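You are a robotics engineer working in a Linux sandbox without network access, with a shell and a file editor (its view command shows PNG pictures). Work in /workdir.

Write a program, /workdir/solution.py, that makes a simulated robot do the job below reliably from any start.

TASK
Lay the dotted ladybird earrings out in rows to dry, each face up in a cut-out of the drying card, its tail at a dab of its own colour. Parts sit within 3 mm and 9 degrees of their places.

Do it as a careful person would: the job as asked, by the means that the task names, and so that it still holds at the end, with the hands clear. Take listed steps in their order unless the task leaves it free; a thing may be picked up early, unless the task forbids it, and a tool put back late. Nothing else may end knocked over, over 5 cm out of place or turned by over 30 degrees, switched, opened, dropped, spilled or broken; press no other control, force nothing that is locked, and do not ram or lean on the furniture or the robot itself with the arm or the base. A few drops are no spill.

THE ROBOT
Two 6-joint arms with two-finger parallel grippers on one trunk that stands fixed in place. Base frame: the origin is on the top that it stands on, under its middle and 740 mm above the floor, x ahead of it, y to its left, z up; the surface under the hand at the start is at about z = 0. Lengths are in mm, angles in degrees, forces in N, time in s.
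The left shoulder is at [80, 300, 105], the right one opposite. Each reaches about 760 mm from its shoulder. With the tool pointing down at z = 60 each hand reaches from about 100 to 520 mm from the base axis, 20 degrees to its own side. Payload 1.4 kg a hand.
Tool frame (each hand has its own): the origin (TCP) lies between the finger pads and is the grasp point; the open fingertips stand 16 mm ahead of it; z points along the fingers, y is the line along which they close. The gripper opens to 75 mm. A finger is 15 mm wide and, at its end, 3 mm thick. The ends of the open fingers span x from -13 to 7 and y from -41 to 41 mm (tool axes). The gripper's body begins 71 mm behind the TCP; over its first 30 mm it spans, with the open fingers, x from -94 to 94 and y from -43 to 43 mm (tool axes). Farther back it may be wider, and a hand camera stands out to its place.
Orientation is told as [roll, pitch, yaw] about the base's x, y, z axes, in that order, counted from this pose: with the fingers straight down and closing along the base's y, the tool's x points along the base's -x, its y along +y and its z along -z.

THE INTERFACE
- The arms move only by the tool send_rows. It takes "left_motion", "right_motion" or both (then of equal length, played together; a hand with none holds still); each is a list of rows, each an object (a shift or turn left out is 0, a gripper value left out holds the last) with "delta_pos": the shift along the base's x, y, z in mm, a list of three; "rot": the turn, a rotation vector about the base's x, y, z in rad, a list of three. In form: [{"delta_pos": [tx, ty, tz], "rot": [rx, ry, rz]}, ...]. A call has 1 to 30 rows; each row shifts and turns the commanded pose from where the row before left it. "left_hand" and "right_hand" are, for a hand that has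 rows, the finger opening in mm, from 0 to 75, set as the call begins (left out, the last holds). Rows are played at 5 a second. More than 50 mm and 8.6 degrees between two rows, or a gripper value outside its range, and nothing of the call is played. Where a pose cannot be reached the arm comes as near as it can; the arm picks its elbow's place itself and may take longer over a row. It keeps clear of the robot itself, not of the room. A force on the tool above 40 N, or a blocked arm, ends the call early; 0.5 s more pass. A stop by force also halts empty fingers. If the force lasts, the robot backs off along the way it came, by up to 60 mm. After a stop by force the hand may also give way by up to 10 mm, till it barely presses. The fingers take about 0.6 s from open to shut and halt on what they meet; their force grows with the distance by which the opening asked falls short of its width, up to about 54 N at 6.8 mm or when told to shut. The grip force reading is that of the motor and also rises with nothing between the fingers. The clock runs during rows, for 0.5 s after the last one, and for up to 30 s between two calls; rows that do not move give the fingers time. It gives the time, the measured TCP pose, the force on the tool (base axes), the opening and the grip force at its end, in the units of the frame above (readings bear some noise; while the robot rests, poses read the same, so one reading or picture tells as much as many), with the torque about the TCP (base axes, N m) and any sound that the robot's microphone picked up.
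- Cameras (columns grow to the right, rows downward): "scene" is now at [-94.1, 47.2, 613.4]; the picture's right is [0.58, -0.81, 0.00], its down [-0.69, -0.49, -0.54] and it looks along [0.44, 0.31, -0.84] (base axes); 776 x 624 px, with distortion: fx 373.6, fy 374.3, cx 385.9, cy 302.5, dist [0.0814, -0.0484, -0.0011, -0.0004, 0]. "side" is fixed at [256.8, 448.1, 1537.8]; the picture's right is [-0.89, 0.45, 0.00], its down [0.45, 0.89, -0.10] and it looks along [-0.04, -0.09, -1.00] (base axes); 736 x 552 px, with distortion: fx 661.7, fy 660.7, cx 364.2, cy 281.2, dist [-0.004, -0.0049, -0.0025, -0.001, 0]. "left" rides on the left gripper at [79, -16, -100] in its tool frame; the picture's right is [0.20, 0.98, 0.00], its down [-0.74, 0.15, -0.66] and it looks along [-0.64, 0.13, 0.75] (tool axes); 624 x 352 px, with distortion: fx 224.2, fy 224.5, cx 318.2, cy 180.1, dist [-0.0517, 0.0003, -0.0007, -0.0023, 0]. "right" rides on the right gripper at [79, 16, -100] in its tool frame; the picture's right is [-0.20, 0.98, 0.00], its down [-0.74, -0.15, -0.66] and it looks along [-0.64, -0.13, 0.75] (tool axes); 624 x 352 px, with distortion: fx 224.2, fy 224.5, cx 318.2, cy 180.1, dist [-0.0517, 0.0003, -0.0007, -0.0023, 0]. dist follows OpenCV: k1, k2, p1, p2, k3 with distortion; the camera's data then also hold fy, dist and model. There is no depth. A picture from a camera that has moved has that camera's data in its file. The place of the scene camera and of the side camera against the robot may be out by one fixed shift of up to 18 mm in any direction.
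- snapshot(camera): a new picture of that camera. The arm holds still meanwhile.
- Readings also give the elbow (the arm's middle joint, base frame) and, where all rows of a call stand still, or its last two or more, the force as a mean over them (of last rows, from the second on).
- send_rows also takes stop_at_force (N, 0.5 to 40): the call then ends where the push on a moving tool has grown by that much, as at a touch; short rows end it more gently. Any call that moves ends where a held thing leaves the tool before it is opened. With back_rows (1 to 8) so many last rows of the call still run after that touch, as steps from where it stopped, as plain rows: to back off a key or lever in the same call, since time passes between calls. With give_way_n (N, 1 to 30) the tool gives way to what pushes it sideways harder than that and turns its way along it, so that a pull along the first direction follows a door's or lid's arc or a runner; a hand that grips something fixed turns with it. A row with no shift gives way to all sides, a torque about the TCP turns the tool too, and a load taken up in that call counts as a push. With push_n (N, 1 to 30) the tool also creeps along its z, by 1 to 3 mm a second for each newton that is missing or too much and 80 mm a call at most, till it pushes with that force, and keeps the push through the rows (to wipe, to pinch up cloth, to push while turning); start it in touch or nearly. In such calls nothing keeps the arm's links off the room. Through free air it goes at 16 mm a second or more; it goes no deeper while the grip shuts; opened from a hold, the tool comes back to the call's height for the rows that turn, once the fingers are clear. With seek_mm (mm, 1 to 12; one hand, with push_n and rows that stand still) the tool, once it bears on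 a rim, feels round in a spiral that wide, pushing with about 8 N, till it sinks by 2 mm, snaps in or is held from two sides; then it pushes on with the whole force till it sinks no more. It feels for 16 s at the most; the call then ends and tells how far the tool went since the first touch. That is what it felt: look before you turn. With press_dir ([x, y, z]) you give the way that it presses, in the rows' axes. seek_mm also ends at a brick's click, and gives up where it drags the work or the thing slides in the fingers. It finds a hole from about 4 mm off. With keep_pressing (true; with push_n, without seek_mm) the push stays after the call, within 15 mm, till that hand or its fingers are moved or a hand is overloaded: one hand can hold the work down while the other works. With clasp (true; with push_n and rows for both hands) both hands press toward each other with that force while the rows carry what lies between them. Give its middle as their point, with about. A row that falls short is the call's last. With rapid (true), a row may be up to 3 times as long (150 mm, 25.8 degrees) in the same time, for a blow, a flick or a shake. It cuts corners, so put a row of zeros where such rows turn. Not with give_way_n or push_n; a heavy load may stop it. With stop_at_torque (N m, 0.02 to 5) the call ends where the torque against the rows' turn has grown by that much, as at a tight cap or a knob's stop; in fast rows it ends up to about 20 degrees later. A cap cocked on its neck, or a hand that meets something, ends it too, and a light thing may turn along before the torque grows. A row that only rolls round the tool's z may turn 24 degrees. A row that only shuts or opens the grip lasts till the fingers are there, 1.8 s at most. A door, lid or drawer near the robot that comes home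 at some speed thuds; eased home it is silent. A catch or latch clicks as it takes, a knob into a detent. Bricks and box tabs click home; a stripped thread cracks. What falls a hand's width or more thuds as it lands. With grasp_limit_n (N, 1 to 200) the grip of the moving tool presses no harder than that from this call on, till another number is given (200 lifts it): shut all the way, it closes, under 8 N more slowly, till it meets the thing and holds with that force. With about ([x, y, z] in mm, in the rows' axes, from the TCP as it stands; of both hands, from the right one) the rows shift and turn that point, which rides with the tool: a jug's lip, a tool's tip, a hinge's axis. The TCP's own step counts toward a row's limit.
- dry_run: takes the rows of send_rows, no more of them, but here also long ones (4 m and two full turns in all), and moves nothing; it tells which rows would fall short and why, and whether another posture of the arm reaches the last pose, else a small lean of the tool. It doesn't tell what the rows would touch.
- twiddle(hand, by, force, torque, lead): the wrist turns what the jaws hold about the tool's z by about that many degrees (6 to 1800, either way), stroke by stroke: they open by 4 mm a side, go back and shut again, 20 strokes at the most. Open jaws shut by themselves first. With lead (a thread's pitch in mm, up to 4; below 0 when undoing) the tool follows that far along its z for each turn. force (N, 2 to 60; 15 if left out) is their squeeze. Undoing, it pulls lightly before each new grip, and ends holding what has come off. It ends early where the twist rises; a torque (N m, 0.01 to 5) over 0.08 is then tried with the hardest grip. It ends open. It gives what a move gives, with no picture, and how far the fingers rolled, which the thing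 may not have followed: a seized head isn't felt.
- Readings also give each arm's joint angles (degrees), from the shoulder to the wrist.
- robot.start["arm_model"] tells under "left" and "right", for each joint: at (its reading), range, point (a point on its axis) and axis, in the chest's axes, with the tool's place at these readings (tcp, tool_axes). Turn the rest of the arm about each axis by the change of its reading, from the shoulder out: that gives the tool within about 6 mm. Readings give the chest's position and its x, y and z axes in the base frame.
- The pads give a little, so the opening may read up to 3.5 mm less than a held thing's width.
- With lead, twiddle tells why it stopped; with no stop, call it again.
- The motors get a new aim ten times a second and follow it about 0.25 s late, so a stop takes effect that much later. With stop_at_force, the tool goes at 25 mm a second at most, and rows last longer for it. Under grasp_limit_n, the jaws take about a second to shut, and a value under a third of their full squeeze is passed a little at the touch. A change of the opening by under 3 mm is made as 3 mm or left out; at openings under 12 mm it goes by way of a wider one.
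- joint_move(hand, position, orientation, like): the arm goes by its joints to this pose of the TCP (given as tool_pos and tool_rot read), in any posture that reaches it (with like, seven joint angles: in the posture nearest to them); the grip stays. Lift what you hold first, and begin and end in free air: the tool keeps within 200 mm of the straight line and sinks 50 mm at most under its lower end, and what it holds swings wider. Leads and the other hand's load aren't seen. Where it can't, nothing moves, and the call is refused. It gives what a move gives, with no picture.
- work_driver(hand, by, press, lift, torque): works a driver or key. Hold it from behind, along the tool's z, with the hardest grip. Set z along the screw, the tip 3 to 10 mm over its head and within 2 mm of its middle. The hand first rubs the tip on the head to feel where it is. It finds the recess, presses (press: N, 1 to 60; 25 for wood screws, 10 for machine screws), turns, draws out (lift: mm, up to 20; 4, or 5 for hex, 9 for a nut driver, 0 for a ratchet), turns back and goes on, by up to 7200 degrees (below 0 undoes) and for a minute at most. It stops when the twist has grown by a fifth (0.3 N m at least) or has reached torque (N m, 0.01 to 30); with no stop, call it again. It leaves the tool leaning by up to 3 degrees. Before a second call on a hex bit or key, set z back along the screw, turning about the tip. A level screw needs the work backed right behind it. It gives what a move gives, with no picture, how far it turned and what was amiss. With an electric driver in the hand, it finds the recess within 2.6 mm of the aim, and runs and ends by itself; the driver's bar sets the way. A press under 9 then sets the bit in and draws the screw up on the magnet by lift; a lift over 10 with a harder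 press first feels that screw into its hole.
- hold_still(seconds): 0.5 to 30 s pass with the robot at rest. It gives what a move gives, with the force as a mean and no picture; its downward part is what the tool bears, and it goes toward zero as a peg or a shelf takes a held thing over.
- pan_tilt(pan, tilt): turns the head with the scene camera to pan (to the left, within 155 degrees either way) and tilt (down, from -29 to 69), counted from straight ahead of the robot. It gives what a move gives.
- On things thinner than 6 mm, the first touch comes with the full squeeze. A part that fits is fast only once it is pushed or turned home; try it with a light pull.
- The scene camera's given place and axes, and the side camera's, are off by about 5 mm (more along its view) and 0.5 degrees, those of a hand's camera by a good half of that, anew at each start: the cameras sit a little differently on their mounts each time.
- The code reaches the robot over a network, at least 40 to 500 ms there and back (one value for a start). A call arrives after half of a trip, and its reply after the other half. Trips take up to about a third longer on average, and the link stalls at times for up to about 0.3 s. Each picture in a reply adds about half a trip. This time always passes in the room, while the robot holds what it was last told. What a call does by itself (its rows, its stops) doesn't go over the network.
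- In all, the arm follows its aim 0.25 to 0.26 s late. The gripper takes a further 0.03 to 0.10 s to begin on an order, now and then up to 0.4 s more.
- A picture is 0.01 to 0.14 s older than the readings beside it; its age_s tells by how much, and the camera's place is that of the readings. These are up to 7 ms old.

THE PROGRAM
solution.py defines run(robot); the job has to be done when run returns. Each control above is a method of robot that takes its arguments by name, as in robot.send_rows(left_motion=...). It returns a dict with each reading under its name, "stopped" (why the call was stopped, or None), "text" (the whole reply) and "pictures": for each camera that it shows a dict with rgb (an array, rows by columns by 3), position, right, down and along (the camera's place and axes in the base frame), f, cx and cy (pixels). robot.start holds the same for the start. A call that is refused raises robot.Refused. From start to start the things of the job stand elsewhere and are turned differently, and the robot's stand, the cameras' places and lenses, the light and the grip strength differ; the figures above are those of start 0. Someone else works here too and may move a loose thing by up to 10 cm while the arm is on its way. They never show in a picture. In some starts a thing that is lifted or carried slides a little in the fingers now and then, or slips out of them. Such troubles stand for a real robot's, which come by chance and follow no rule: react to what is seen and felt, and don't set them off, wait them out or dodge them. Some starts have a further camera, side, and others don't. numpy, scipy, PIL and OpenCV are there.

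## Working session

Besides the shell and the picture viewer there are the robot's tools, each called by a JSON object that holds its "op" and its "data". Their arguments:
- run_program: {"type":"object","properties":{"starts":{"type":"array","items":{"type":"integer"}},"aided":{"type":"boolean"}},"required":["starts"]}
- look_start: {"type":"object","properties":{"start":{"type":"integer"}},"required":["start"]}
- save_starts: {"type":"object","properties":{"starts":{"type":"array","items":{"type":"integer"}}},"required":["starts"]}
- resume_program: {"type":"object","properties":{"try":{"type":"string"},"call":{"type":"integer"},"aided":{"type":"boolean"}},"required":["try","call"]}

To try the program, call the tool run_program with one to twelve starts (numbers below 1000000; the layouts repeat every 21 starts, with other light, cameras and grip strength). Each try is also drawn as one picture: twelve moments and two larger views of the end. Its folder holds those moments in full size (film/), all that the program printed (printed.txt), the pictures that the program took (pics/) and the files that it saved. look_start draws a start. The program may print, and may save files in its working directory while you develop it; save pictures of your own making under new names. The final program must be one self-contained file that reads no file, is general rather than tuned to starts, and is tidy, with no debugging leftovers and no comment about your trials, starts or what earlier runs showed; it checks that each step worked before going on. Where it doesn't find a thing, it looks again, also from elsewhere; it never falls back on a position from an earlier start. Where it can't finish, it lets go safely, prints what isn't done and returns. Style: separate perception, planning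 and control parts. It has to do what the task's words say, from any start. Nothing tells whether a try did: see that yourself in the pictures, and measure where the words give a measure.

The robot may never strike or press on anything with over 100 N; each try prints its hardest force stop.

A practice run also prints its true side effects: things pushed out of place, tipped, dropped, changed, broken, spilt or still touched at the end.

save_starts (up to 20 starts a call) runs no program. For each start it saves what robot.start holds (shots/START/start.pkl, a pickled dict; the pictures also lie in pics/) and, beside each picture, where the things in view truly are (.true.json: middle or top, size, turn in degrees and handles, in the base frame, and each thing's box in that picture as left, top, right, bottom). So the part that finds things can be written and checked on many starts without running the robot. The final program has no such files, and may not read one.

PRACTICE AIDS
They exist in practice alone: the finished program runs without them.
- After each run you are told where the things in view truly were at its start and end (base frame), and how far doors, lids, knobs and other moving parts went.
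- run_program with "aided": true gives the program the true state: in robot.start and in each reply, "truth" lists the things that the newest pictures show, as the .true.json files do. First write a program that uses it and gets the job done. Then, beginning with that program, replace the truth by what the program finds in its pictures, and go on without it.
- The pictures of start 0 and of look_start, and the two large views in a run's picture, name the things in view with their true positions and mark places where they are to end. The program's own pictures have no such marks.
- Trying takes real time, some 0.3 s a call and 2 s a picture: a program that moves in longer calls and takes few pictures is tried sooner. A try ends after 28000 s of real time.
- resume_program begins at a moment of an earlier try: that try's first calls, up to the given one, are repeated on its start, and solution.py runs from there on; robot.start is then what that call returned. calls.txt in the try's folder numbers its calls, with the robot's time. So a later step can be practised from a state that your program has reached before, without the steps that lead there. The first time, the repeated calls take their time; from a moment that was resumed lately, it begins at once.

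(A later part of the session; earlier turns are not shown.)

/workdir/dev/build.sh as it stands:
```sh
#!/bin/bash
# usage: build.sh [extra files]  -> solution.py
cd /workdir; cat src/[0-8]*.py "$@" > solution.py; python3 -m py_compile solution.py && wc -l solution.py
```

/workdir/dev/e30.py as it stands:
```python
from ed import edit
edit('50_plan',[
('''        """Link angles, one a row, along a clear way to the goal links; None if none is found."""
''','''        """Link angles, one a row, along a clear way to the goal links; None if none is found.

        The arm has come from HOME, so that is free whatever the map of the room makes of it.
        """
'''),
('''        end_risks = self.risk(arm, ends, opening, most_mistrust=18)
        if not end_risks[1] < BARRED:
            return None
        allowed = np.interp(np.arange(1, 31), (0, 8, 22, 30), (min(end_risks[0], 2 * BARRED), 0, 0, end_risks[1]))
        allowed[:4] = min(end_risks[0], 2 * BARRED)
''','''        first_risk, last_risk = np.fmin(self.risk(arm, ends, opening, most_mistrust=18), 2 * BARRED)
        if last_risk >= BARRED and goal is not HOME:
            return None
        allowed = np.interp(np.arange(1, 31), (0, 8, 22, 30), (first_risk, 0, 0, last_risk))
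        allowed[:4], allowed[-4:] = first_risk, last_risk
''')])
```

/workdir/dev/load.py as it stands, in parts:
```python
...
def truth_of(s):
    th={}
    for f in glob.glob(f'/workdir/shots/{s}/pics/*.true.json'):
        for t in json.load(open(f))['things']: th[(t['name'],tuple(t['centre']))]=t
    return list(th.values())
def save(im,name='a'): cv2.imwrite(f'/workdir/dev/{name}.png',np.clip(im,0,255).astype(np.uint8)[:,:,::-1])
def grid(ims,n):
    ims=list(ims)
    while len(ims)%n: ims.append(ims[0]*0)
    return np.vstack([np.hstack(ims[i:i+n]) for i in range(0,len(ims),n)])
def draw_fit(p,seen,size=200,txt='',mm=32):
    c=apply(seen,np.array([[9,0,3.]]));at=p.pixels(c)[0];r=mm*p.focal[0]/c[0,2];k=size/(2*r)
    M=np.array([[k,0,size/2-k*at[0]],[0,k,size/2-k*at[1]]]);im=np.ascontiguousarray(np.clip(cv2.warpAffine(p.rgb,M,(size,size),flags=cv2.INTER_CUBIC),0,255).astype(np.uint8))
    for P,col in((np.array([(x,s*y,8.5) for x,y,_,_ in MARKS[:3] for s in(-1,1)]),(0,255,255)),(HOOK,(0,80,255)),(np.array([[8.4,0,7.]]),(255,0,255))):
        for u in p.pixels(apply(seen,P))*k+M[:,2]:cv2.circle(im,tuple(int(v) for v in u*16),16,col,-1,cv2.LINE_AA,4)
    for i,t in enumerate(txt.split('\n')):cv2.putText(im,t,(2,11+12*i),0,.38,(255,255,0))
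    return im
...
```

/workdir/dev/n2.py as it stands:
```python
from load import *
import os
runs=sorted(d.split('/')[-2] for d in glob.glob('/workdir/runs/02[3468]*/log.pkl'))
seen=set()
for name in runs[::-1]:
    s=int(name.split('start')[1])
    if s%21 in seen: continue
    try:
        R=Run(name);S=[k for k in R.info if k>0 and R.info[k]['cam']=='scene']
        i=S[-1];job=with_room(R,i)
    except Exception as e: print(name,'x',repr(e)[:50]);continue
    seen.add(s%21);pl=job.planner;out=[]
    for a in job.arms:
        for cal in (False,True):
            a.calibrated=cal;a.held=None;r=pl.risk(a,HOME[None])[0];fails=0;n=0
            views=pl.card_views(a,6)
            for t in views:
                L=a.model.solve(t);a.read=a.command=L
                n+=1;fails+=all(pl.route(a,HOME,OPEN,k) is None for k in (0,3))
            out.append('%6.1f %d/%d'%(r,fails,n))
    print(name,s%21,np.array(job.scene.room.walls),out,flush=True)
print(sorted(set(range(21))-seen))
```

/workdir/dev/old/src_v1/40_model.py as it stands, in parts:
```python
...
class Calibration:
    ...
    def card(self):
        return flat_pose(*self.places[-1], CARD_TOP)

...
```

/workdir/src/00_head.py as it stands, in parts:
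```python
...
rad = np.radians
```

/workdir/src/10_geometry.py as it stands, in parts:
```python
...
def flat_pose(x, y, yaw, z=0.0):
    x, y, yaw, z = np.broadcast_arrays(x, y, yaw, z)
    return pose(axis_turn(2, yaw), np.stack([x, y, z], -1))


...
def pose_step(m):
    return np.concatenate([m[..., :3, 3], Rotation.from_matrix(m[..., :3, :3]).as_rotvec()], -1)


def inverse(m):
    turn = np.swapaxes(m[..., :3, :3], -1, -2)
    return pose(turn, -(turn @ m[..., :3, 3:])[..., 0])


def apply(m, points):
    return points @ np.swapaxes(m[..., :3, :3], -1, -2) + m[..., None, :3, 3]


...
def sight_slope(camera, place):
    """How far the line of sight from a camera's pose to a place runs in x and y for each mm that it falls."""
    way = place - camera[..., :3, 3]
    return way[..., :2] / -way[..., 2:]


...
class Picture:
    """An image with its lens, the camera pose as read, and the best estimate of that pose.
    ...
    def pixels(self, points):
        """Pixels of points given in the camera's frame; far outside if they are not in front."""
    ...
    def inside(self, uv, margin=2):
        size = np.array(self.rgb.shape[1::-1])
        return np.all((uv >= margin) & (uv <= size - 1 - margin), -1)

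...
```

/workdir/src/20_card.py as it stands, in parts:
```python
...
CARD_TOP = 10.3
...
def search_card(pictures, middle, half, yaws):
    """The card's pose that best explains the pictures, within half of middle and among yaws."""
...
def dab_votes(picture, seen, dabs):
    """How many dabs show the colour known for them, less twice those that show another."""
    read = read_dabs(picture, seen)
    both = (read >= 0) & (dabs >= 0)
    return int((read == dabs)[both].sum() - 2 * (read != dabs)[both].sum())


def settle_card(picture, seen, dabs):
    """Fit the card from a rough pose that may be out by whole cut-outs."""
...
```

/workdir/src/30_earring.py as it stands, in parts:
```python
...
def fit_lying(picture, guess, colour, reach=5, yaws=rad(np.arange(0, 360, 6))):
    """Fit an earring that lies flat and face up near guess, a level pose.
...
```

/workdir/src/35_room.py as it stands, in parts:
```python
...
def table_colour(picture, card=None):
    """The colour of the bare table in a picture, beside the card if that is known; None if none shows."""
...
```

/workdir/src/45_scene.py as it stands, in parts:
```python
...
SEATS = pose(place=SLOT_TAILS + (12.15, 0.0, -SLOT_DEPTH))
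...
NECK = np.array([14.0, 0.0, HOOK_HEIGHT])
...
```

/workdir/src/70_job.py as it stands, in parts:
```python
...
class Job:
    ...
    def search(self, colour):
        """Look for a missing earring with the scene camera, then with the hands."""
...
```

```bash
cd /workdir/dev; sed -i "s/'50_plan'/'50_plan.py'/" e30.py; python3 e30.py; python3 n2.py
```

```text
028_start137 11 [430. 635.] ['   1.8 0/6', '   1.8 0/6', '1050.0 0/6', '  19.1 0/6']
026_start96 12 [385. 685.] ['   1.8 0/6', '   1.8 0/6', '  20.1 0/6', '   2.3 0/6']
026_start120 15 [ inf 430.] ['   1.8 0/6', '   1.8 0/6', '   1.8 0/6', '   1.8 0/6']
026_start107 2 [  inf 462.5] ['   1.8 0/6', '   1.8 0/6', '   4.1 0/6', '   1.8 0/6']
024_start62 20 [ inf 420.] ['   1.8 0/6', '   1.8 0/6', '   1.8 0/6', '   1.8 0/6']
024_start61 19 [  inf 427.5] ['   1.8 0/6', '   1.8 0/6', '   1.8 0/6', '   1.8 0/6']
024_start56 14 [ inf 820.] ['   1.8 0/6', '   1.8 0/6', '1108.8 0/6', '1059.1 0/6']
024_start52 10 [ inf 885.] ['   1.8 0/6', '   1.8 0/6', '1056.4 0/6', '  23.0 0/6']
024_start49 7 [842.5 817.5] ['   1.8 0/6', '   1.8 0/6', '1110.3 0/6', '1060.1 0/6']
024_start48 6 [ inf 435.] ['   1.8 0/6', '   1.8 0/6', '   1.8 0/6', '   1.8 0/6']
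024_start46 4 [  inf 527.5] ['   1.8 0/6', '   1.8 0/6', '   1.8 0/6', '   1.8 0/6']
024_start45 3 [430.  632.5] ['   1.8 0/6', '   1.8 0/6', '1042.5 0/6', '  14.8 0/6']
024_start43 1 [  inf 527.5] ['   1.8 0/6', '   1.8 0/6', '   1.8 0/6', '   1.8 0/6']
023_start63 0 [845.  817.5] ['   1.8 0/6', '   1.8 0/6', '1108.8 0/6', '1059.1 0/6']
023_start38 17 [  inf 732.5] ['   1.8 0/6', '   1.8 0/6', '1046.0 0/6', '  16.8 0/6']
023_start37 16 [ inf 435.] ['   1.8 0/6', '   1.8 0/6', '   1.8 0/6', '   1.8 0/6']
023_start34 13 [835.  827.5] ['   1.8 0/6', '   1.8 0/6', '1107.4 0/6', '1058.0 0/6']
023_start30 9 [897.5 762.5] ['   1.8 0/6', '   1.8 0/6', '1056.4 0/6', '  23.0 0/6']
023_start29 8 [ inf 425.] ['   1.8 0/6', '   1.8 0/6', '   1.8 0/6', '   1.8 0/6']
023_start26 5 [ inf 520.] ['   1.8 0/6', '   1.8 0/6', '   1.8 0/6', '   1.8 0/6']
[18]
```

```bash
cd /workdir/dev; cat k21.py; cat ../src/30_earring.py; ls ../runs/027_start131/pics | wc -l
```

```text
exec(open('/workdir/dev/load.py').read())
d='/workdir/runs/025_start96'; card=flat_pose(234,198,0,CARD_TOP); dabs=np.array((0,0,1,1,2,2,3,3,2,2,3,3,0,0,1,1))
files=sorted(glob.glob(d+'/pics/*_left.png'),key=lambda f:int(f.split('/')[-1].split('_')[0]))
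ims=[]; corr=np.eye(4); slot=0
for f in files[12:]:
    j=json.load(open(f[:-4]+'.json')); j['rgb']=cv2.imread(f)[:,:,::-1]; p=Picture(j)
    s=apply(inverse(p.pose)@card@SEATS[slot],np.zeros((1,3)))
    if not p.inside(p.pixels(s),20)[0] or np.linalg.norm(s)>230: continue
    c=search_card([p],card[:2,3],(50.,50.),rad(np.arange(-8,9,2))); fit=settle_card(p,inverse(p.pose)@c,dabs)
    if fit is None or fit.count<100 or dab_votes(p,fit.seen,dabs)<2: continue
    p.pose=card@inverse(fit.seen); n=table_colour(p,card); p.neutral=p.neutral if n is None else n
    seat=card@SEATS[slot]; e=fit_lying(p,seat,0,4,rad(np.arange(-10,11,5)))
    if e is None: continue
    cam=inverse(seat)@p.pose; ly=cam@e.seen; sl=sight_slope(cam,NECK)
    print(f.split('/')[-1],'slope',sl,'neck',apply(ly,NECK[None])[0,:2],'tip',apply(ly,np.array([[32,0,.6]]))[0,:2],'pose',pose_step(ly)[[0,1,5]]*[1,1,57.3],'%.2f'%e.score)
    ims.append(draw_fit(p,e.seen,250,f.split('/')[-1]))
save(grid(ims[:4]+ims[-11:],5))


# ======================================================================================
# Perception: the earrings
# ======================================================================================
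# Earring frame: origin in the middle of the body's underside, x toward the hook, z up.

DOME_MIDDLE, DOME_HALF = np.array([0.0, 0.0, 4.5]), np.array([10.2, 8.3, 5.0])
RIM_HALF = np.array([11.0, 9.0])
MARKS = ((-5.7, 2.95, 1.3, 1.3), (-1.47, 5.15, 1.3, 1.25), (3.1, 3.55, 1.3, 1.3),   # x, |y| and half axes:
         (8.4, 0.0, 2.0, 3.9), (-3.0, 0.0, 9.0, 0.3))                               # dots, head and seam
HOOK_CORNERS = np.array([(11.1, 2.5), (15.0, 5.0), (29.2, 4.9), (32.05, 2.1)])
HOOK_HEIGHT = 0.6


def dome_points(step=0.9, blur=0.55):
    """Points on the dome, and how much paint, rather than black, shows round each."""
    x, y = np.meshgrid(np.arange(-12, 12.01, 0.1), np.arange(-9.9, 9.91, 0.1))
    black = np.any([np.hypot((x - mx) / a, (np.abs(y) - my) / b) < 1 for mx, my, a, b in MARKS], 0)
    paint = ndimage.gaussian_filter(1.0 - black, 10 * blur)
    x, y, paint = (grid[::round(10 * step), ::round(10 * step)] for grid in (x, y, paint))
    out = np.hypot(x / DOME_HALF[0], y / DOME_HALF[1])
    inside = out < 0.95
    return np.c_[x[inside], y[inside], DOME_MIDDLE[2] + DOME_HALF[2] * np.sqrt(1 - out[inside] ** 2)], paint[inside]


def hook_points():
    """Points along the wire loop."""
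    corners = HOOK_CORNERS
    parts = ((0, (0.5,)), (1, np.linspace(0.05, 0.95, 8)), (2, (0.3, 0.7)))
    half = [corners[i] + part * (corners[i + 1] - corners[i]) for i, along in parts for part in along]
    half += [corners[3] * (1, part) for part in (0.25, 0.75)]
    return np.array([(x, side * y, HOOK_HEIGHT) for x, y in half for side in (-1, 1)])


DOME, DOME_PAINT = dome_points()
HOOK = hook_points()
RIM = np.array([(*RIM_HALF * (np.cos(angle), np.sin(angle)), 3.6) for angle in np.arange(32) * np.pi / 16])
PAINT_CHANNELS = np.float32([(1.0, -0.3, -0.3), (0.5, 0.5, -0.5), (-0.3, 1.0, -0.3), (0.3, 0.35, 0.35)])
PAINT_HUES = np.float32([(0.67, 0.17, 0.16), (0.5, 0.4, 0.1), (0.27, 0.53, 0.2), (0.33, 0.33, 0.34)])
GOLD_HUE = np.float32([0.45, 0.32, 0.23])


def hue_of(rgb):
    return (rgb + 0.02) / (rgb + 0.02).sum(-1, keepdims=True)


def behind_dome(points, eye, size=0.98):
    """Whether the dome stands between the eye and these points (earring frame)."""
    start, way = (points - DOME_MIDDLE) / DOME_HALF, (eye[..., None, :] - points) / DOME_HALF
    nearest = np.maximum(-(start * way).sum(-1) / (way * way).sum(-1), 0)
    return np.linalg.norm(start + nearest[..., None] * way, axis=-1) < size


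def with_domes(picture, poses):
    """The picture, with what lies behind earrings at these poses counted as hidden."""
    frames = [inverse(m) @ picture.pose for m in poses]
    covered = copy(picture)
    covered.hidden = lambda points: np.any(
        [picture.hidden(points)] + [behind_dome(apply(m, points), m[:3, 3], 1.2) for m in frames], 0)
    return covered


@dataclass
class EarringFit:
    seen: np.ndarray          # the earring's pose in the camera's frame
    colour: int               # the colour that its paint comes nearest to
    pattern: float            # how well dots, seam and head match, up to 1
    score: float              # the same with what outline and hook add

    @property
    def sound(self):
        """Whether this is an earring, seen from its face."""
        return self.pattern > 0.45 and self.score > 0.92


class EarringView:
    """The part of a picture round an earring of some colour, as evidence for its parts."""

    ZOOM = 3
    WEIGHTS = (1.0, 0.4, 0.5)
    STEPS = np.r_[[0.1] * 3, [0.005] * 3]

    def __init__(self, picture, seen, colour):
        self.picture = picture
        middle = apply(seen, DOME_MIDDLE[None])
        self.scale = self.ZOOM * picture.focal[0] / middle[0, 2]
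        reach = int(55 * self.scale / self.ZOOM)
        at = np.clip(picture.pixels(middle)[0], 0, np.array(picture.rgb.shape[1::-1]) - 1).astype(int)
        self.corner = np.maximum(at - reach, 0)
        crop = picture.rgb[self.corner[1]:at[1] + reach, self.corner[0]:at[0] + reach] / np.float32(picture.neutral)
        rgb = np.maximum(cv2.resize(crop, None, fx=self.ZOOM, fy=self.ZOOM, interpolation=cv2.INTER_CUBIC), 0)
        self.marks = np.maximum(self.blurred(rgb @ PAINT_CHANNELS[colour], 0.3), 0) + 0.01
        hue = hue_of(self.blurred(rgb, 0.4))
        to_paint, to_gold = (np.linalg.norm(hue - other, axis=-1) for other in (PAINT_HUES[colour], GOLD_HUE))
        self.paint = 2 * to_gold / (to_paint + to_gold)
        light = np.log(self.blurred(rgb, 0.25) + 0.12)
        wire = np.tanh(np.maximum(self.ridges(light[..., 0] - light[..., 2], 1.5) / 0.2,
                                  self.ridges(light[..., 0], 1.2) / 0.4))
        self.wire, self.wide_wire = 1.3 * self.blurred(wire, 0.4), 1.9 * self.blurred(wire, 0.9)

    def blurred(self, image, width):
        return cv2.GaussianBlur(image, (0, 0), width * self.scale)

    def ridges(self, image, radius):
        return cv2.morphologyEx(image, cv2.MORPH_TOPHAT, disk(radius * self.scale))

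    def visible(self, seen):
        """The points of dome, rim and hook that show at this pose, and the dome's pattern at its points."""
        eye = inverse(seen)[:3, 3]
        normals = (DOME - DOME_MIDDLE) / DOME_HALF ** 2
        facing = normals @ eye / np.linalg.norm(normals, axis=1) / np.linalg.norm(eye)
        shown = self.picture.shows(apply(seen, np.vstack([DOME, RIM, HOOK])))
        dome, rim, hook = np.split(shown, np.cumsum([len(DOME), len(RIM)]))
        dome &= facing > 0.2
        hook &= ~behind_dome(HOOK + (0, 0, 0.4), eye, 1.05)
        rim &= ~behind_dome(RIM, eye, 1.05)
        return DOME[dome], RIM[rim], HOOK[hook], DOME_PAINT[dome], facing[dome]

    def evidence(self, seen, steps, visible, rough=False):
        """How clearly pattern, outline and hook show at the poses that these small steps lead to."""
        dome, rim, hook, paint, facing = visible
        if len(dome) < 40 or len(rim) < 4:
            return np.zeros((len(steps), 3))
        trials = seen @ step_pose(np.vstack([np.zeros(6), np.diag(self.STEPS)]))
        uv = (self.picture.pixels(apply(trials, np.vstack([dome, rim, hook]))) - self.corner + 0.5) * self.ZOOM - 0.5
        uv = np.float32(uv[0] + np.tensordot(steps / self.STEPS, uv[1:] - uv[0], 1))
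        on_dome, on_rim, on_hook = np.split(uv, np.cumsum([len(dome), len(rim)]), 1)

        def look_up(image, at):
            return cv2.remap(image, np.ascontiguousarray(at), None, cv2.INTER_LINEAR, borderMode=cv2.BORDER_REPLICATE)

        x, y, z = (dome / DOME_HALF).T
        weights = np.sqrt(facing / facing.sum())
        shading = np.linalg.qr(weights[:, None] * np.c_[np.ones(len(x)), x, y, z, x * x, x * y])[0]
        marks = look_up(self.marks, on_dome)
        marks = weights * np.log(np.vstack([paint, marks / marks.mean(1, keepdims=True)]) + 0.5)
        marks -= marks @ shading @ shading.T
        pattern = marks[1:] @ marks[0] / np.sqrt((marks[0] @ marks[0]) * ((marks[1:] ** 2).sum(1) + 0.03 ** 2))
        inner = facing * (paint > 0.9)
        outline = look_up(self.paint, on_dome) @ inner / inner.sum() - look_up(self.paint, on_rim).mean(1)
        wire = look_up(self.wide_wire if rough else self.wire, on_hook).sum(1) if len(hook) else np.zeros(len(steps))
        return np.c_[pattern, outline, wire / max(len(hook), 14)]

    def search(self, seen, reach, yaws):
        """The best poses, with unlike yaws, among shifts up to reach in the earring's own plane."""
        shifts = np.arange(-reach, reach + 0.1, 1.0)
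        steps = np.array([(x, y, 0, 0, 0, 0) for x in shifts for y in shifts if np.hypot(x, y) < reach + 1])
        found = []
        for yaw in yaws:
            turned = seen @ flat_pose(0, 0, yaw)
            scores = self.evidence(turned, steps, self.visible(turned), True) @ self.WEIGHTS
            found.append((scores.max(), yaw, turned @ step_pose(steps[scores.argmax()])))
        best = []
        for _, yaw, m in sorted(found, key=lambda entry: -entry[0]):
            if all(abs(wrapped(yaw - other)) > rad(20) for other, _ in best):
                best.append((yaw, m))
        return [m for _, m in best[:2]]

    def refine(self, seen, spread):
        """Climb to the best pose; spread says how freely each of its six numbers may change."""
        rng, spread = np.random.default_rng(0), np.asarray(spread, float)
        visible, mean = self.visible(seen), np.zeros(6)
        cover = np.diag(np.minimum(spread, [0.8] * 3 + [rad(3)] * 3) ** 2)
        for _ in range(10):
            steps = rng.multivariate_normal(mean, cover, 200)
            scores = self.evidence(seen @ step_pose(mean), steps - mean, visible) @ self.WEIGHTS
            scores -= 0.004 * ((steps / np.maximum(spread, 1e-6)) ** 2).sum(1)
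            best = steps[np.argsort(-scores)[:30]]
            cover = (best - mean).T @ (best - mean) / len(best)
            mean = best.mean(0)
        return self.judge(seen @ step_pose(mean))

    def judge(self, seen):
        """How well an earring at this pose matches the picture, and in what colour."""
        visible = self.visible(seen)
        evidence = self.evidence(seen, np.zeros((1, 6)), visible)[0]
        points = visible[0] if len(visible[0]) else DOME
        rgb = np.median(sample(self.picture.rgb, self.picture.pixels(apply(seen, points))), 0)
        colour = np.linalg.norm(hue_of(rgb / self.picture.neutral) - PAINT_HUES, axis=1).argmin()
        return EarringFit(seen, int(colour), evidence[0], evidence @ self.WEIGHTS)


def fit_lying(picture, guess, colour, reach=5, yaws=rad(np.arange(0, 360, 6))):
    """Fit an earring that lies flat and face up near guess, a level pose.

    None if none shows there, or if the place is seen too nearly edge on.
    """
    seen = inverse(picture.pose) @ guess
    eye = inverse(seen)[:3, 3]
    if eye[2] < 0.37 * np.linalg.norm(eye) or not picture.inside(picture.pixels(apply(seen, DOME_MIDDLE[None])), 8)[0]:
        return None
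    view = EarringView(picture, seen, colour)
    fits = [view.refine(start, (5, 5, 0, 0, 0, rad(20))) for start in view.search(seen, reach, yaws)]
    return max((fit for fit in fits if fit.sound and fit.colour == colour),
               key=lambda fit: fit.score, default=None)
486
```

```bash
cd /workdir/dev; python3 - <<'E'
import json,glob
f=sorted(glob.glob('/workdir/runs/027_start131/pics/*'))
print(f[:12])
E
ls ../runs/027_start131/film; grep -c . ../runs/027_start131/calls.txt; grep " card " ../runs/026_start107/trace.txt | head -1 | cut -c1-100; python3 -c "
from load import *
print([(t['name'],t['centre'],t.get('yaw')) for t in truth_of(5) if 'card' in t['name']]); print(SEATS[:,:3,3])"
```

```text
['/workdir/runs/027_start131/pics/000_left.json', '/workdir/runs/027_start131/pics/000_left.png', '/workdir/runs/027_start131/pics/000_right.json', '/workdir/runs/027_start131/pics/000_right.png', '/workdir/runs/027_start131/pics/000_scene.json', '/workdir/runs/027_start131/pics/000_scene.png', '/workdir/runs/027_start131/pics/000_side.json', '/workdir/runs/027_start131/pics/000_side.png', '/workdir/runs/027_start131/pics/014_scene.json', '/workdir/runs/027_start131/pics/014_scene.png', '/workdir/runs/027_start131/pics/016_scene.json', '/workdir/runs/027_start131/pics/016_scene.png']
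00_0s.png
01_65s.png
02_127s.png
03_207s.png
04_354s.png
05_504s.png
06_603s.png
07_828s.png
08_1006s.png
09_1081s.png
10_1201s.png
11_1401s.png
779
  14 p  3    32s   card (274 -6 10 3°) dabs rryyggwwggwwrryy walls [  inf 462.5] loose 17 g465,-278 
[('drying card', [244.0, 61.0, 6.0], -93.0)]
[[  37.15  126.     -2.25]
 [  37.15   90.     -2.25]
 [  37.15   54.     -2.25]
 [  37.15   18.     -2.25]
 [  37.15  -18.     -2.25]
 [  37.15  -54.     -2.25]
 [  37.15  -90.     -2.25]
 [  37.15 -126.     -2.25]
 [ -40.85  126.     -2.25]
 [ -40.85   90.     -2.25]
 [ -40.85   54.     -2.25]
 [ -40.85   18.     -2.25]
 [ -40.85  -18.     -2.25]
 [ -40.85  -54.     -2.25]
 [ -40.85  -90.     -2.25]
 [ -40.85 -126.     -2.25]]
```

View /workdir/runs/027_start131/film.png

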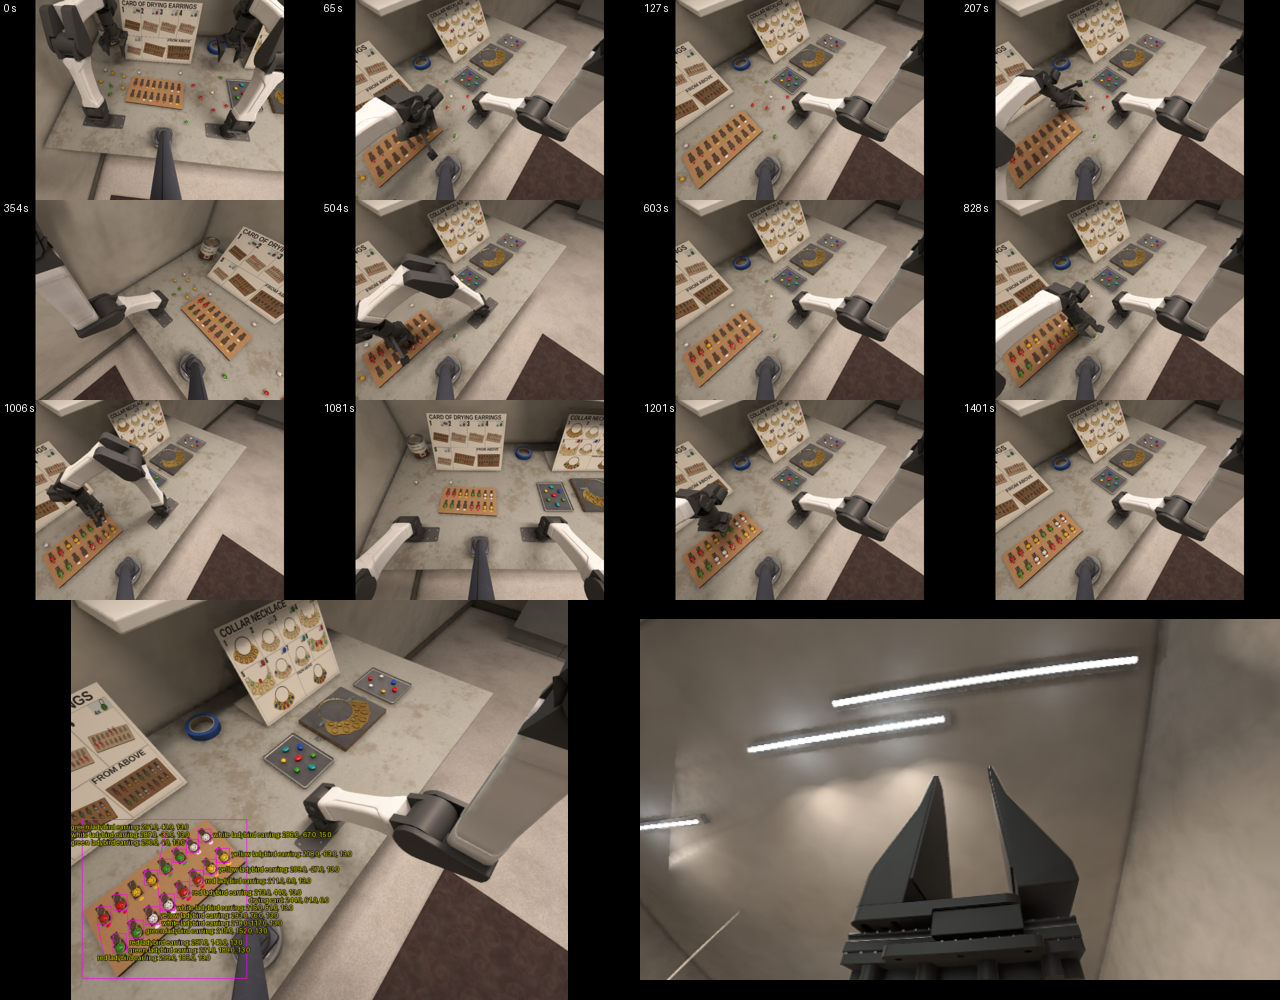

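```bash
cd /workdir/dev; cat > n3.py <<'E'
from load import *
d='/workdir/runs/027_start131'; card=flat_pose(244,61,rad(-3),CARD_TOP); dabs=np.array((0,0,1,1,2,2,3,3,2,2,3,3,0,0,1,1))
files=sorted(glob.glob(d+'/pics/*_left.png')+glob.glob(d+'/pics/*_right.png'),key=lambda f:int(f.split('/')[-1].split('_')[0]))
ims=[]; slot=7
for f in files[140:]:
    j=json.load(open(f[:-4]+'.json')); j['rgb']=cv2.imread(f)[:,:,::-1]; p=Picture(j)
    s=apply(inverse(p.pose)@card@SEATS[slot],np.zeros((1,3)))
    if not p.inside(p.pixels(s),20)[0] or np.linalg.norm(s)>260: continue
    c=search_card([p],card[:2,3],(50.,50.),rad(np.arange(-12,7,2))); fit=settle_card(p,inverse(p.pose)@c,dabs)
    if fit is None or fit.count<70 or dab_votes(p,fit.seen,dabs)<2: continue
    p.pose=card@inverse(fit.seen); n=table_colour(p,card); p.neutral=p.neutral if n is None else n
    seat=card@SEATS[slot]; e=fit_lying(p,seat,3,4,rad(np.arange(-10,11,5)))
    if e is None: continue
    cam=inverse(seat)@p.pose; ly=cam@e.seen; sl=sight_slope(cam,NECK)
    print(f.split('/')[-1],fit.count,'d %.0f'%np.linalg.norm(s),'slope',sl,'neck',apply(ly,NECK[None])[0,:2],'pose',pose_step(ly)[[0,1,5]]*[1,1,57.3],'%.2f'%e.score)
    ims.append(draw_fit(p,e.seen,250,f.split('/')[-1]))
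save(grid(ims[:8]+ims[-7:],5))
E
python3 n3.py
```

```text
616_right.png 271 d 179 slope [ 0.61 -0.09] neck [14.41  0.76] pose [0.41 0.53 0.96] 1.06
619_right.png 159 d 218 slope [-0.69  0.33] neck [13.33  1.66] pose [-0.63  0.58  4.44] 1.29
633_right.png 353 d 165 slope [-0.1  -0.07] neck [13.76  1.06] pose [-0.23  0.6   1.88] 1.25
636_right.png 148 d 145 slope [-0.1  -0.05] neck [15.07  2.19] pose [1.09 1.5  2.84] 1.27
638_right.png 270 d 145 slope [-0.12 -0.08] neck [13.83  1.03] pose [-0.16  0.56  1.91] 1.25
642_right.png 352 d 182 slope [-0.1  -0.07] neck [13.86  1.1 ] pose [-0.13  0.65  1.84] 1.22
699_left.png 97 d 232 slope [ 0.14 -1.27] neck [11.52 -6.82] pose [-2.39 -5.29 -6.25] 1.55
709_left.png 313 d 240 slope [ 0.12 -1.16] neck [14.31 -0.47] pose [ 0.32  0.03 -2.07] 1.69
722_left.png 252 d 214 slope [-0.29 -0.54] neck [13.3   0.28] pose [-0.7   0.37 -0.38] 1.48
729_left.png 351 d 190 slope [-0.21 -0.1 ] neck [13.79  1.14] pose [-0.21  0.77  1.53] 1.31
743_left.png 376 d 232 slope [ 1.1  -0.15] neck [15.    0.81] pose [1.   0.68 0.54] 1.29
749_left.png 371 d 239 slope [ 1.13 -0.6 ] neck [15.07  0.01] pose [ 1.07  0.18 -0.71] 1.34
755_left.png 330 d 216 slope [ 1.5  -0.77] neck [15.33 -0.02] pose [ 1.33  0.26 -1.15] 1.48
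758_left.png 377 d 238 slope [ 1.13 -0.57] neck [15.1   0.32] pose [ 1.1   0.51 -0.77] 1.39
783_left.png 364 d 232 slope [ 1.22 -0.63] neck [15.1   0.23] pose [ 1.1   0.46 -0.98] 1.37
806_left.png 383 d 242 slope [ 1.13 -0.6 ] neck [15.03  0.4 ] pose [ 1.03  0.47 -0.29] 1.41
819_left.png 351 d 191 slope [-0.21 -0.21] neck [14.06  1.  ] pose [0.06 0.85 0.61] 1.34
```

View /workdir/dev/a.png

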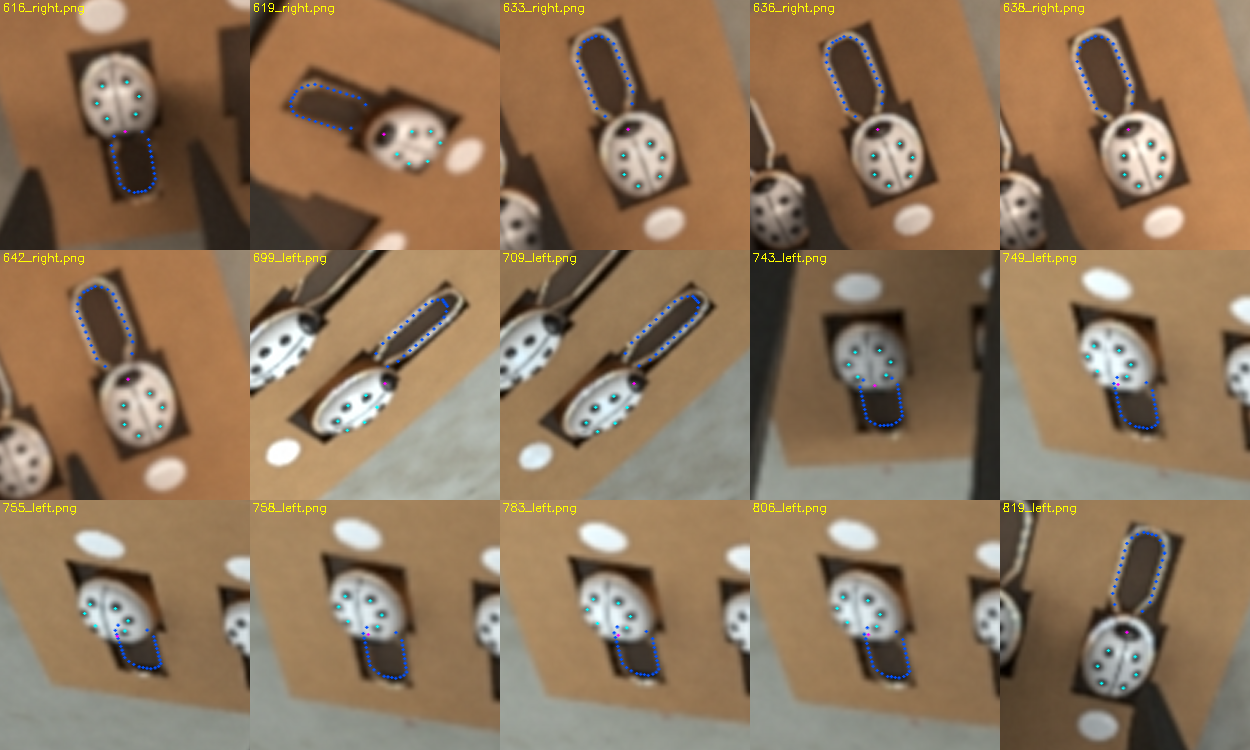

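```bash
cd /workdir/dev; cat > n4.py <<'E'
import re,glob,numpy as np
np.set_printoptions(suppress=True,precision=2,linewidth=200)
rows=[]
for f in sorted(glob.glob('/workdir/runs/02[2346]*/trace.txt')):
    last={}
    for l in open(f):
        m=re.search(r'p *(\d+) .*is_seated -> (\w+) slot (\d+) par ([-\d.]+) ([-\d.]+) \[\[(.*)\]\]',l)
        if m:
            v=np.array(m[6].split(),float);rows.append((f.split('/')[-2],int(m[1]),m[2]=='True',int(m[3]),float(m[4]),float(m[5]),*v))
print(len(rows))
T=np.array([r[4:] for r in rows if r[2]])
print('neck y |.| percentiles',np.percentile(np.abs(T[:,5]),[50,80,90,95,98,99,100]))
print('neck x',np.percentile(T[:,4],[0,1,5,50,95,99,100]))
print('par',np.percentile(T[T[:,0]>.4,1],[0,1,5,50,95,99,100]))
for r in rows:
    if not r[2] or abs(r[9])>0.85 or r[5]>0.6: print(r)
E
python3 n4.py
```

```text
905
neck y |.| percentiles [0.21 0.54 0.75 0.93 1.08 1.14 1.33]
neck x [12.29 12.53 12.79 13.51 14.25 14.58 14.77]
par [-0.47 -0.29 -0.19  0.19  0.53  0.65  0.81]
('023_start23', 25, True, 13, 0.0, 0.0, np.float64(0.71), np.float64(-0.31), np.float64(14.25), np.float64(-1.05))
('023_start23', 46, True, 1, 0.0, 0.0, np.float64(0.83), np.float64(-0.14), np.float64(14.28), np.float64(0.94))
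('023_start23', 160, True, 5, 0.0, 0.0, np.float64(0.62), np.float64(-0.13), np.float64(13.82), np.float64(0.86))
('023_start23', 178, True, 6, 0.0, 0.0, np.float64(0.62), np.float64(-0.13), np.float64(13.37), np.float64(-0.86))
('023_start23', 245, True, 7, 0.0, 0.0, np.float64(0.59), np.float64(0.03), np.float64(12.98), np.float64(1.26))
('023_start23', 250, False, 13, 0.84, 1.13, np.float64(-0.29), np.float64(0.12), np.float64(13.18), np.float64(-0.57))
('023_start23', 251, True, 14, 0.8, 0.1, np.float64(0.6), np.float64(0.14), np.float64(13.21), np.float64(-1.1))
('023_start23', 251, True, 15, 0.06, -0.03, np.float64(0.6), np.float64(-0.08), np.float64(14.0), np.float64(-0.89))
('023_start23', 252, False, 15, 0.75, 1.05, np.float64(-0.3), np.float64(0.03), np.float64(12.94), np.float64(-0.74))
('023_start23', 253, False, 13, 0.96, 1.14, np.float64(-0.06), np.float64(0.27), np.float64(13.34), np.float64(-0.48))
('023_start23', 265, True, 13, 0.0, 0.0, np.float64(0.61), np.float64(-0.13), np.float64(13.73), np.float64(-0.92))
('023_start23', 266, False, 15, 0.79, 1.22, np.float64(0.58), np.float64(-0.15), np.float64(14.35), np.float64(-0.98))
('023_start23', 277, True, 15, 0.0, 0.0, np.float64(0.62), np.float64(-0.12), np.float64(14.35), np.float64(1.0))
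('023_start23', 284, True, 7, 0.7, -0.15, np.float64(-0.33), np.float64(-0.34), np.float64(13.11), np.float64(1.32))
('023_start23', 291, True, 14, 0.97, 0.09, np.float64(0.6), np.float64(0.14), np.float64(13.15), np.float64(-0.88))
('023_start23', 291, True, 15, 0.03, 0.04, np.float64(0.6), np.float64(-0.08), np.float64(14.33), np.float64(1.19))
('023_start26', 73, True, 12, 0.0, 0.0, np.float64(0.61), np.float64(-0.09), np.float64(13.69), np.float64(1.11))
('023_start26', 107, True, 15, 0.0, 0.0, np.float64(-0.42), np.float64(-0.13), np.float64(12.73), np.float64(-0.98))
('023_start26', 199, True, 1, 0.0, 0.0, np.float64(0.59), np.float64(-0.15), np.float64(13.86), np.float64(1.02))
('023_start26', 205, True, 10, 0.52, -0.23, np.float64(0.59), np.float64(0.07), np.float64(14.14), np.float64(-0.97))
('023_start26', 208, True, 15, 0.73, 0.06, np.float64(0.6), np.float64(-0.03), np.float64(12.81), np.float64(-1.16))
('023_start29', 77, True, 3, 0.0, 0.0, np.float64(-0.76), np.float64(0.13), np.float64(14.15), np.float64(-1.08))
('023_start30', 94, True, 15, 0.0, 0.0, np.float64(0.59), np.float64(0.1), np.float64(13.12), np.float64(-0.99))
('023_start30', 255, True, 15, 0.62, 0.48, np.float64(-0.29), np.float64(-0.04), np.float64(12.68), np.float64(-0.94))
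('023_start33', 190, False, 0, 0.53, 1.13, np.float64(-0.44), np.float64(0.12), np.float64(12.36), np.float64(-0.16))
('023_start33', 199, False, 0, 0.59, 1.43, np.float64(0.11), np.float64(-0.3), np.float64(12.87), np.float64(-1.4))
('023_start34', 262, True, 10, 0.56, -0.09, np.float64(0.57), np.float64(0.03), np.float64(12.74), np.float64(-0.92))
('023_start37', 106, True, 2, 0.0, 0.0, np.float64(0.6), np.float64(0.11), np.float64(13.59), np.float64(-0.9))
('023_start37', 114, True, 15, 0.0, 0.0, np.float64(-0.27), np.float64(-0.09), np.float64(13.12), np.float64(-0.91))
('023_start37', 134, True, 8, 0.0, 0.0, np.float64(0.6), np.float64(0.09), np.float64(13.34), np.float64(-0.86))
('023_start37', 231, True, 15, 0.6, 0.11, np.float64(0.57), np.float64(-0.04), np.float64(13.22), np.float64(-1.04))
('023_start63', 109, True, 2, 0.0, 0.0, np.float64(0.81), np.float64(0.11), np.float64(13.87), np.float64(1.01))
('023_start63', 216, False, 3, 0.68, 1.16, np.float64(-0.18), np.float64(0.01), np.float64(12.22), np.float64(0.05))
('023_start63', 220, True, 10, 0.4, 0.5, np.float64(0.56), np.float64(-0.03), np.float64(13.91), np.float64(-0.9))
('023_start63', 224, False, 3, 0.77, 1.18, np.float64(-0.13), np.float64(0.2), np.float64(12.33), np.float64(0.0))
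('023_start63', 242, True, 4, 0.97, 0.61, np.float64(-0.41), np.float64(0.13), np.float64(12.84), np.float64(0.11))
('023_start63', 244, True, 8, 0.71, 0.25, np.float64(0.57), np.float64(0.21), np.float64(14.14), np.float64(-0.87))
('024_start43', 98, True, 15, 0.0, 0.0, np.float64(-0.27), np.float64(-0.09), np.float64(13.23), np.float64(1.14))
('024_start43', 232, True, 6, 0.0, 0.0, np.float64(-0.46), np.float64(-0.4), np.float64(13.97), np.float64(-1.03))
('024_start43', 237, True, 6, 0.24, -0.15, np.float64(-0.45), np.float64(-0.06), np.float64(13.94), np.float64(-1.11))
('024_start43', 238, True, 6, 0.92, 0.06, np.float64(0.58), np.float64(0.07), np.float64(14.09), np.float64(-1.22))
('024_start43', 244, True, 15, 0.12, 0.04, np.float64(-0.37), np.float64(-0.22), np.float64(13.18), np.float64(1.12))
('024_start43', 245, True, 15, 0.74, 0.19, np.float64(0.57), np.float64(-0.04), np.float64(13.38), np.float64(1.08))
('024_start45', 72, True, 15, 0.0, 0.0, np.float64(0.58), np.float64(0.12), np.float64(14.25), np.float64(0.96))
('024_start45', 150, True, 10, 0.0, 0.0, np.float64(0.58), np.float64(0.13), np.float64(13.97), np.float64(-1.08))
('024_start45', 193, True, 9, 0.62, 0.61, np.float64(-0.28), np.float64(-0.1), np.float64(13.23), np.float64(0.0))
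('024_start45', 194, True, 10, 0.61, 0.6, np.float64(-0.28), np.float64(0.12), np.float64(13.45), np.float64(-0.96))
('024_start45', 197, False, 13, 0.62, 0.9, np.float64(0.57), np.float64(0.06), np.float64(13.31), np.float64(0.31))
('024_start45', 198, True, 15, 0.62, 0.58, np.float64(-0.27), np.float64(-0.1), np.float64(13.72), np.float64(0.97))
('024_start45', 199, True, 13, 0.66, 0.81, np.float64(0.04), np.float64(-0.29), np.float64(12.6), np.float64(0.3))
('024_start45', 204, True, 9, 0.72, 0.64, np.float64(-0.28), np.float64(-0.09), np.float64(13.18), np.float64(0.01))
('024_start45', 206, True, 12, 0.88, 0.65, np.float64(-0.28), np.float64(0.11), np.float64(13.02), np.float64(0.02))
('024_start45', 206, True, 13, 0.74, 0.72, np.float64(-0.28), np.float64(-0.1), np.float64(12.64), np.float64(0.19))
('024_start45', 207, True, 14, 0.88, 0.61, np.float64(-0.27), np.float64(0.11), np.float64(13.27), np.float64(0.38))
('024_start45', 207, True, 15, 0.72, 0.65, np.float64(-0.27), np.float64(-0.09), np.float64(13.57), np.float64(1.03))
('024_start46', 151, True, 5, 0.0, 0.0, np.float64(0.57), np.float64(-0.01), np.float64(13.81), np.float64(-0.9))
('024_start46', 185, True, 9, 0.0, 0.0, np.float64(0.41), np.float64(-0.18), np.float64(13.23), np.float64(-0.91))
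('024_start46', 194, True, 10, 0.0, 0.0, np.float64(0.61), np.float64(-0.12), np.float64(12.79), np.float64(-1.31))
('024_start46', 233, False, 5, 0.19, 0.28, np.float64(0.56), np.float64(-0.27), np.float64(13.67), np.float64(-1.08))
('024_start46', 236, True, 9, 0.16, 0.04, np.float64(0.58), np.float64(-0.03), np.float64(13.53), np.float64(-1.19))
('024_start46', 237, True, 9, 0.76, 0.27, np.float64(-0.39), np.float64(0.1), np.float64(13.17), np.float64(-0.86))
('024_start46', 237, True, 10, 0.71, 0.12, np.float64(-0.39), np.float64(-0.12), np.float64(12.67), np.float64(-1.06))
('024_start46', 238, True, 12, 0.0, 0.0, np.float64(0.54), np.float64(-0.27), np.float64(12.78), np.float64(0.87))
('024_start46', 241, True, 5, 0.26, 0.28, np.float64(0.35), np.float64(-0.08), np.float64(13.76), np.float64(-0.9))
('024_start46', 246, True, 9, 0.92, 0.25, np.float64(-0.4), np.float64(-0.12), np.float64(13.18), np.float64(-0.93))
('024_start46', 247, True, 10, 0.84, 0.15, np.float64(-0.39), np.float64(0.11), np.float64(12.64), np.float64(-1.09))
('024_start48', 140, True, 15, 0.0, 0.0, np.float64(-0.58), np.float64(-0.11), np.float64(13.54), np.float64(-1.05))
('024_start48', 261, True, 15, 0.8, 0.36, np.float64(0.56), np.float64(-0.07), np.float64(13.96), np.float64(-1.31))
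('024_start52', 143, True, 5, 0.0, 0.0, np.float64(0.81), np.float64(0.1), np.float64(13.1), np.float64(1.11))
('024_start52', 191, True, 5, 0.71, 0.26, np.float64(-0.2), np.float64(0.04), np.float64(12.84), np.float64(1.1))
('024_start57', 60, True, 15, 0.0, 0.0, np.float64(0.77), np.float64(-0.13), np.float64(12.84), np.float64(-1.33))
('024_start61', 119, True, 3, 0.0, 0.0, np.float64(-0.24), np.float64(-0.18), np.float64(13.27), np.float64(0.87))
('024_start61', 240, True, 1, 0.95, 0.69, np.float64(-0.44), np.float64(0.08), np.float64(12.65), np.float64(0.06))
('024_start61', 240, True, 2, 0.75, 0.66, np.float64(-0.44), np.float64(-0.14), np.float64(13.09), np.float64(0.11))
('024_start62', 99, True, 15, 0.0, 0.0, np.float64(0.45), np.float64(0.11), np.float64(13.21), np.float64(-1.02))
('024_start62', 202, True, 7, 0.0, 0.0, np.float64(-0.3), np.float64(0.09), np.float64(12.89), np.float64(-0.86))
('024_start62', 222, True, 10, 0.0, 0.0, np.float64(-0.59), np.float64(-0.14), np.float64(13.29), np.float64(-0.89))
('024_start62', 226, True, 7, 0.65, 0.17, np.float64(0.61), np.float64(-0.06), np.float64(13.04), np.float64(-0.9))
('024_start62', 228, True, 10, 0.88, 0.05, np.float64(0.61), np.float64(0.17), np.float64(13.37), np.float64(-0.96))
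('024_start62', 231, True, 15, 0.65, -0.03, np.float64(-0.43), np.float64(-0.16), np.float64(13.2), np.float64(-0.89))
('026_start107', 169, False, 4, 0.0, 0.0, np.float64(0.48), np.float64(-0.3), np.float64(12.36), np.float64(-0.94))
('026_start117', 176, True, 8, 0.0, 0.0, np.float64(0.46), np.float64(0.01), np.float64(13.13), np.float64(-0.96))
('026_start117', 222, True, 11, 0.0, 0.0, np.float64(0.61), np.float64(0.1), np.float64(13.64), np.float64(-1.0))
('026_start117', 237, True, 5, 0.0, 0.0, np.float64(-0.31), np.float64(-0.1), np.float64(12.63), np.float64(1.09))
('026_start117', 238, True, 5, 0.64, 0.01, np.float64(0.59), np.float64(0.03), np.float64(12.64), np.float64(1.03))
('026_start120', 45, True, 1, 0.0, 0.0, np.float64(0.78), np.float64(-0.12), np.float64(13.07), np.float64(-1.08))
('026_start120', 207, True, 0, 0.6, 0.03, np.float64(0.6), np.float64(0.05), np.float64(13.76), np.float64(-0.96))
```

```bash
cd /workdir; sed -n 1,60p src/20_card.py
```

```text
# ======================================================================================
# Perception: the card
# ======================================================================================
# Card frame: origin in the middle of its top face, x from the dabs toward the hooks, z up.

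COLOURS = ("red", "yellow", "green", "white")
CARD_HALF = np.array([85.0, 155.0])
CARD_TOP = 10.3
SLOT_DEPTH = 2.25
SLOT_TAILS = np.array([(x, 36.0 * (3.5 - i), 0.0) for x in (25.0, -53.0) for i in range(8)])
SLOT_WIDE, SLOT_NARROW = (24.0, 10.05), (46.0, 7.05)     # where each part ends, its half width
DABS = SLOT_TAILS + (-7.3, 0.0, 0.5)


def card_edges():
    """Points on the edges of the card and its cut-outs, and their normals toward the top face."""
    rows = []
    (step, wide), (end, narrow) = SLOT_WIDE, SLOT_NARROW
    for x, y, _ in SLOT_TAILS:
        for side in (-1, 1):
            for part in (0.12, 0.37, 0.63, 0.88):
                rows.append((x + step * part, y + side * wide, 0, side))
                rows.append((x + step + (end - step) * part, y + side * narrow, 0, side))
            for part in (0.25, 0.7):
                rows.append((x, y + side * part * wide, -1, 0))
                rows.append((x + end, y + side * part * narrow, 1, 0))
    for side in (-1, 1):
        rows += [(side * CARD_HALF[0], y, -side, 0) for y in np.linspace(-149, 149, 50)]
        rows += [(x, side * CARD_HALF[1], 0, -side) for x in np.linspace(-79, 79, 28)]
    rows = np.array(rows, float)
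    zeros = np.zeros(len(rows))
    return np.c_[rows[:, :2], zeros], np.c_[rows[:, 2:], zeros]


EDGE_POINTS, EDGE_NORMALS = card_edges()


def warmth(rgb):
    """Red over blue, from -1 to 1: high on the card, whatever its shade."""
    return (rgb[..., 0] - rgb[..., 2]) / (rgb[..., 0] + rgb[..., 2] + 12.0)


@dataclass
class CardFit:
    seen: np.ndarray          # the card's pose in the camera's frame
    share: float              # share of the edge points in view that were found
    count: int                # their number


def find_edges(picture, image, seen, reach, keep):
    """The strongest rise within reach pixels across each of the kept edge points."""
    points, normals = EDGE_POINTS[keep], EDGE_NORMALS[keep]
    at = picture.pixels(apply(seen, points))
    along = picture.pixels(apply(seen, points + np.cross(normals, (0, 0, 0.5)))) - at
    across = np.c_[along[:, 1], -along[:, 0]] / (np.linalg.norm(along, axis=1)[:, None] + 1e-9)
    outward = ((picture.pixels(apply(seen, points + 0.5 * normals)) - at) * across).sum(1)
    across *= np.sign(outward)[:, None]
    steps = np.arange(-reach - 1, reach + 1.01, 0.25)
```

```bash
cd /workdir; sed -i 's/^CAP = .*/CAP = 1400/' dev/trace.py; dev/build.sh dev/trace.py
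```

```text
2330 solution.py
```

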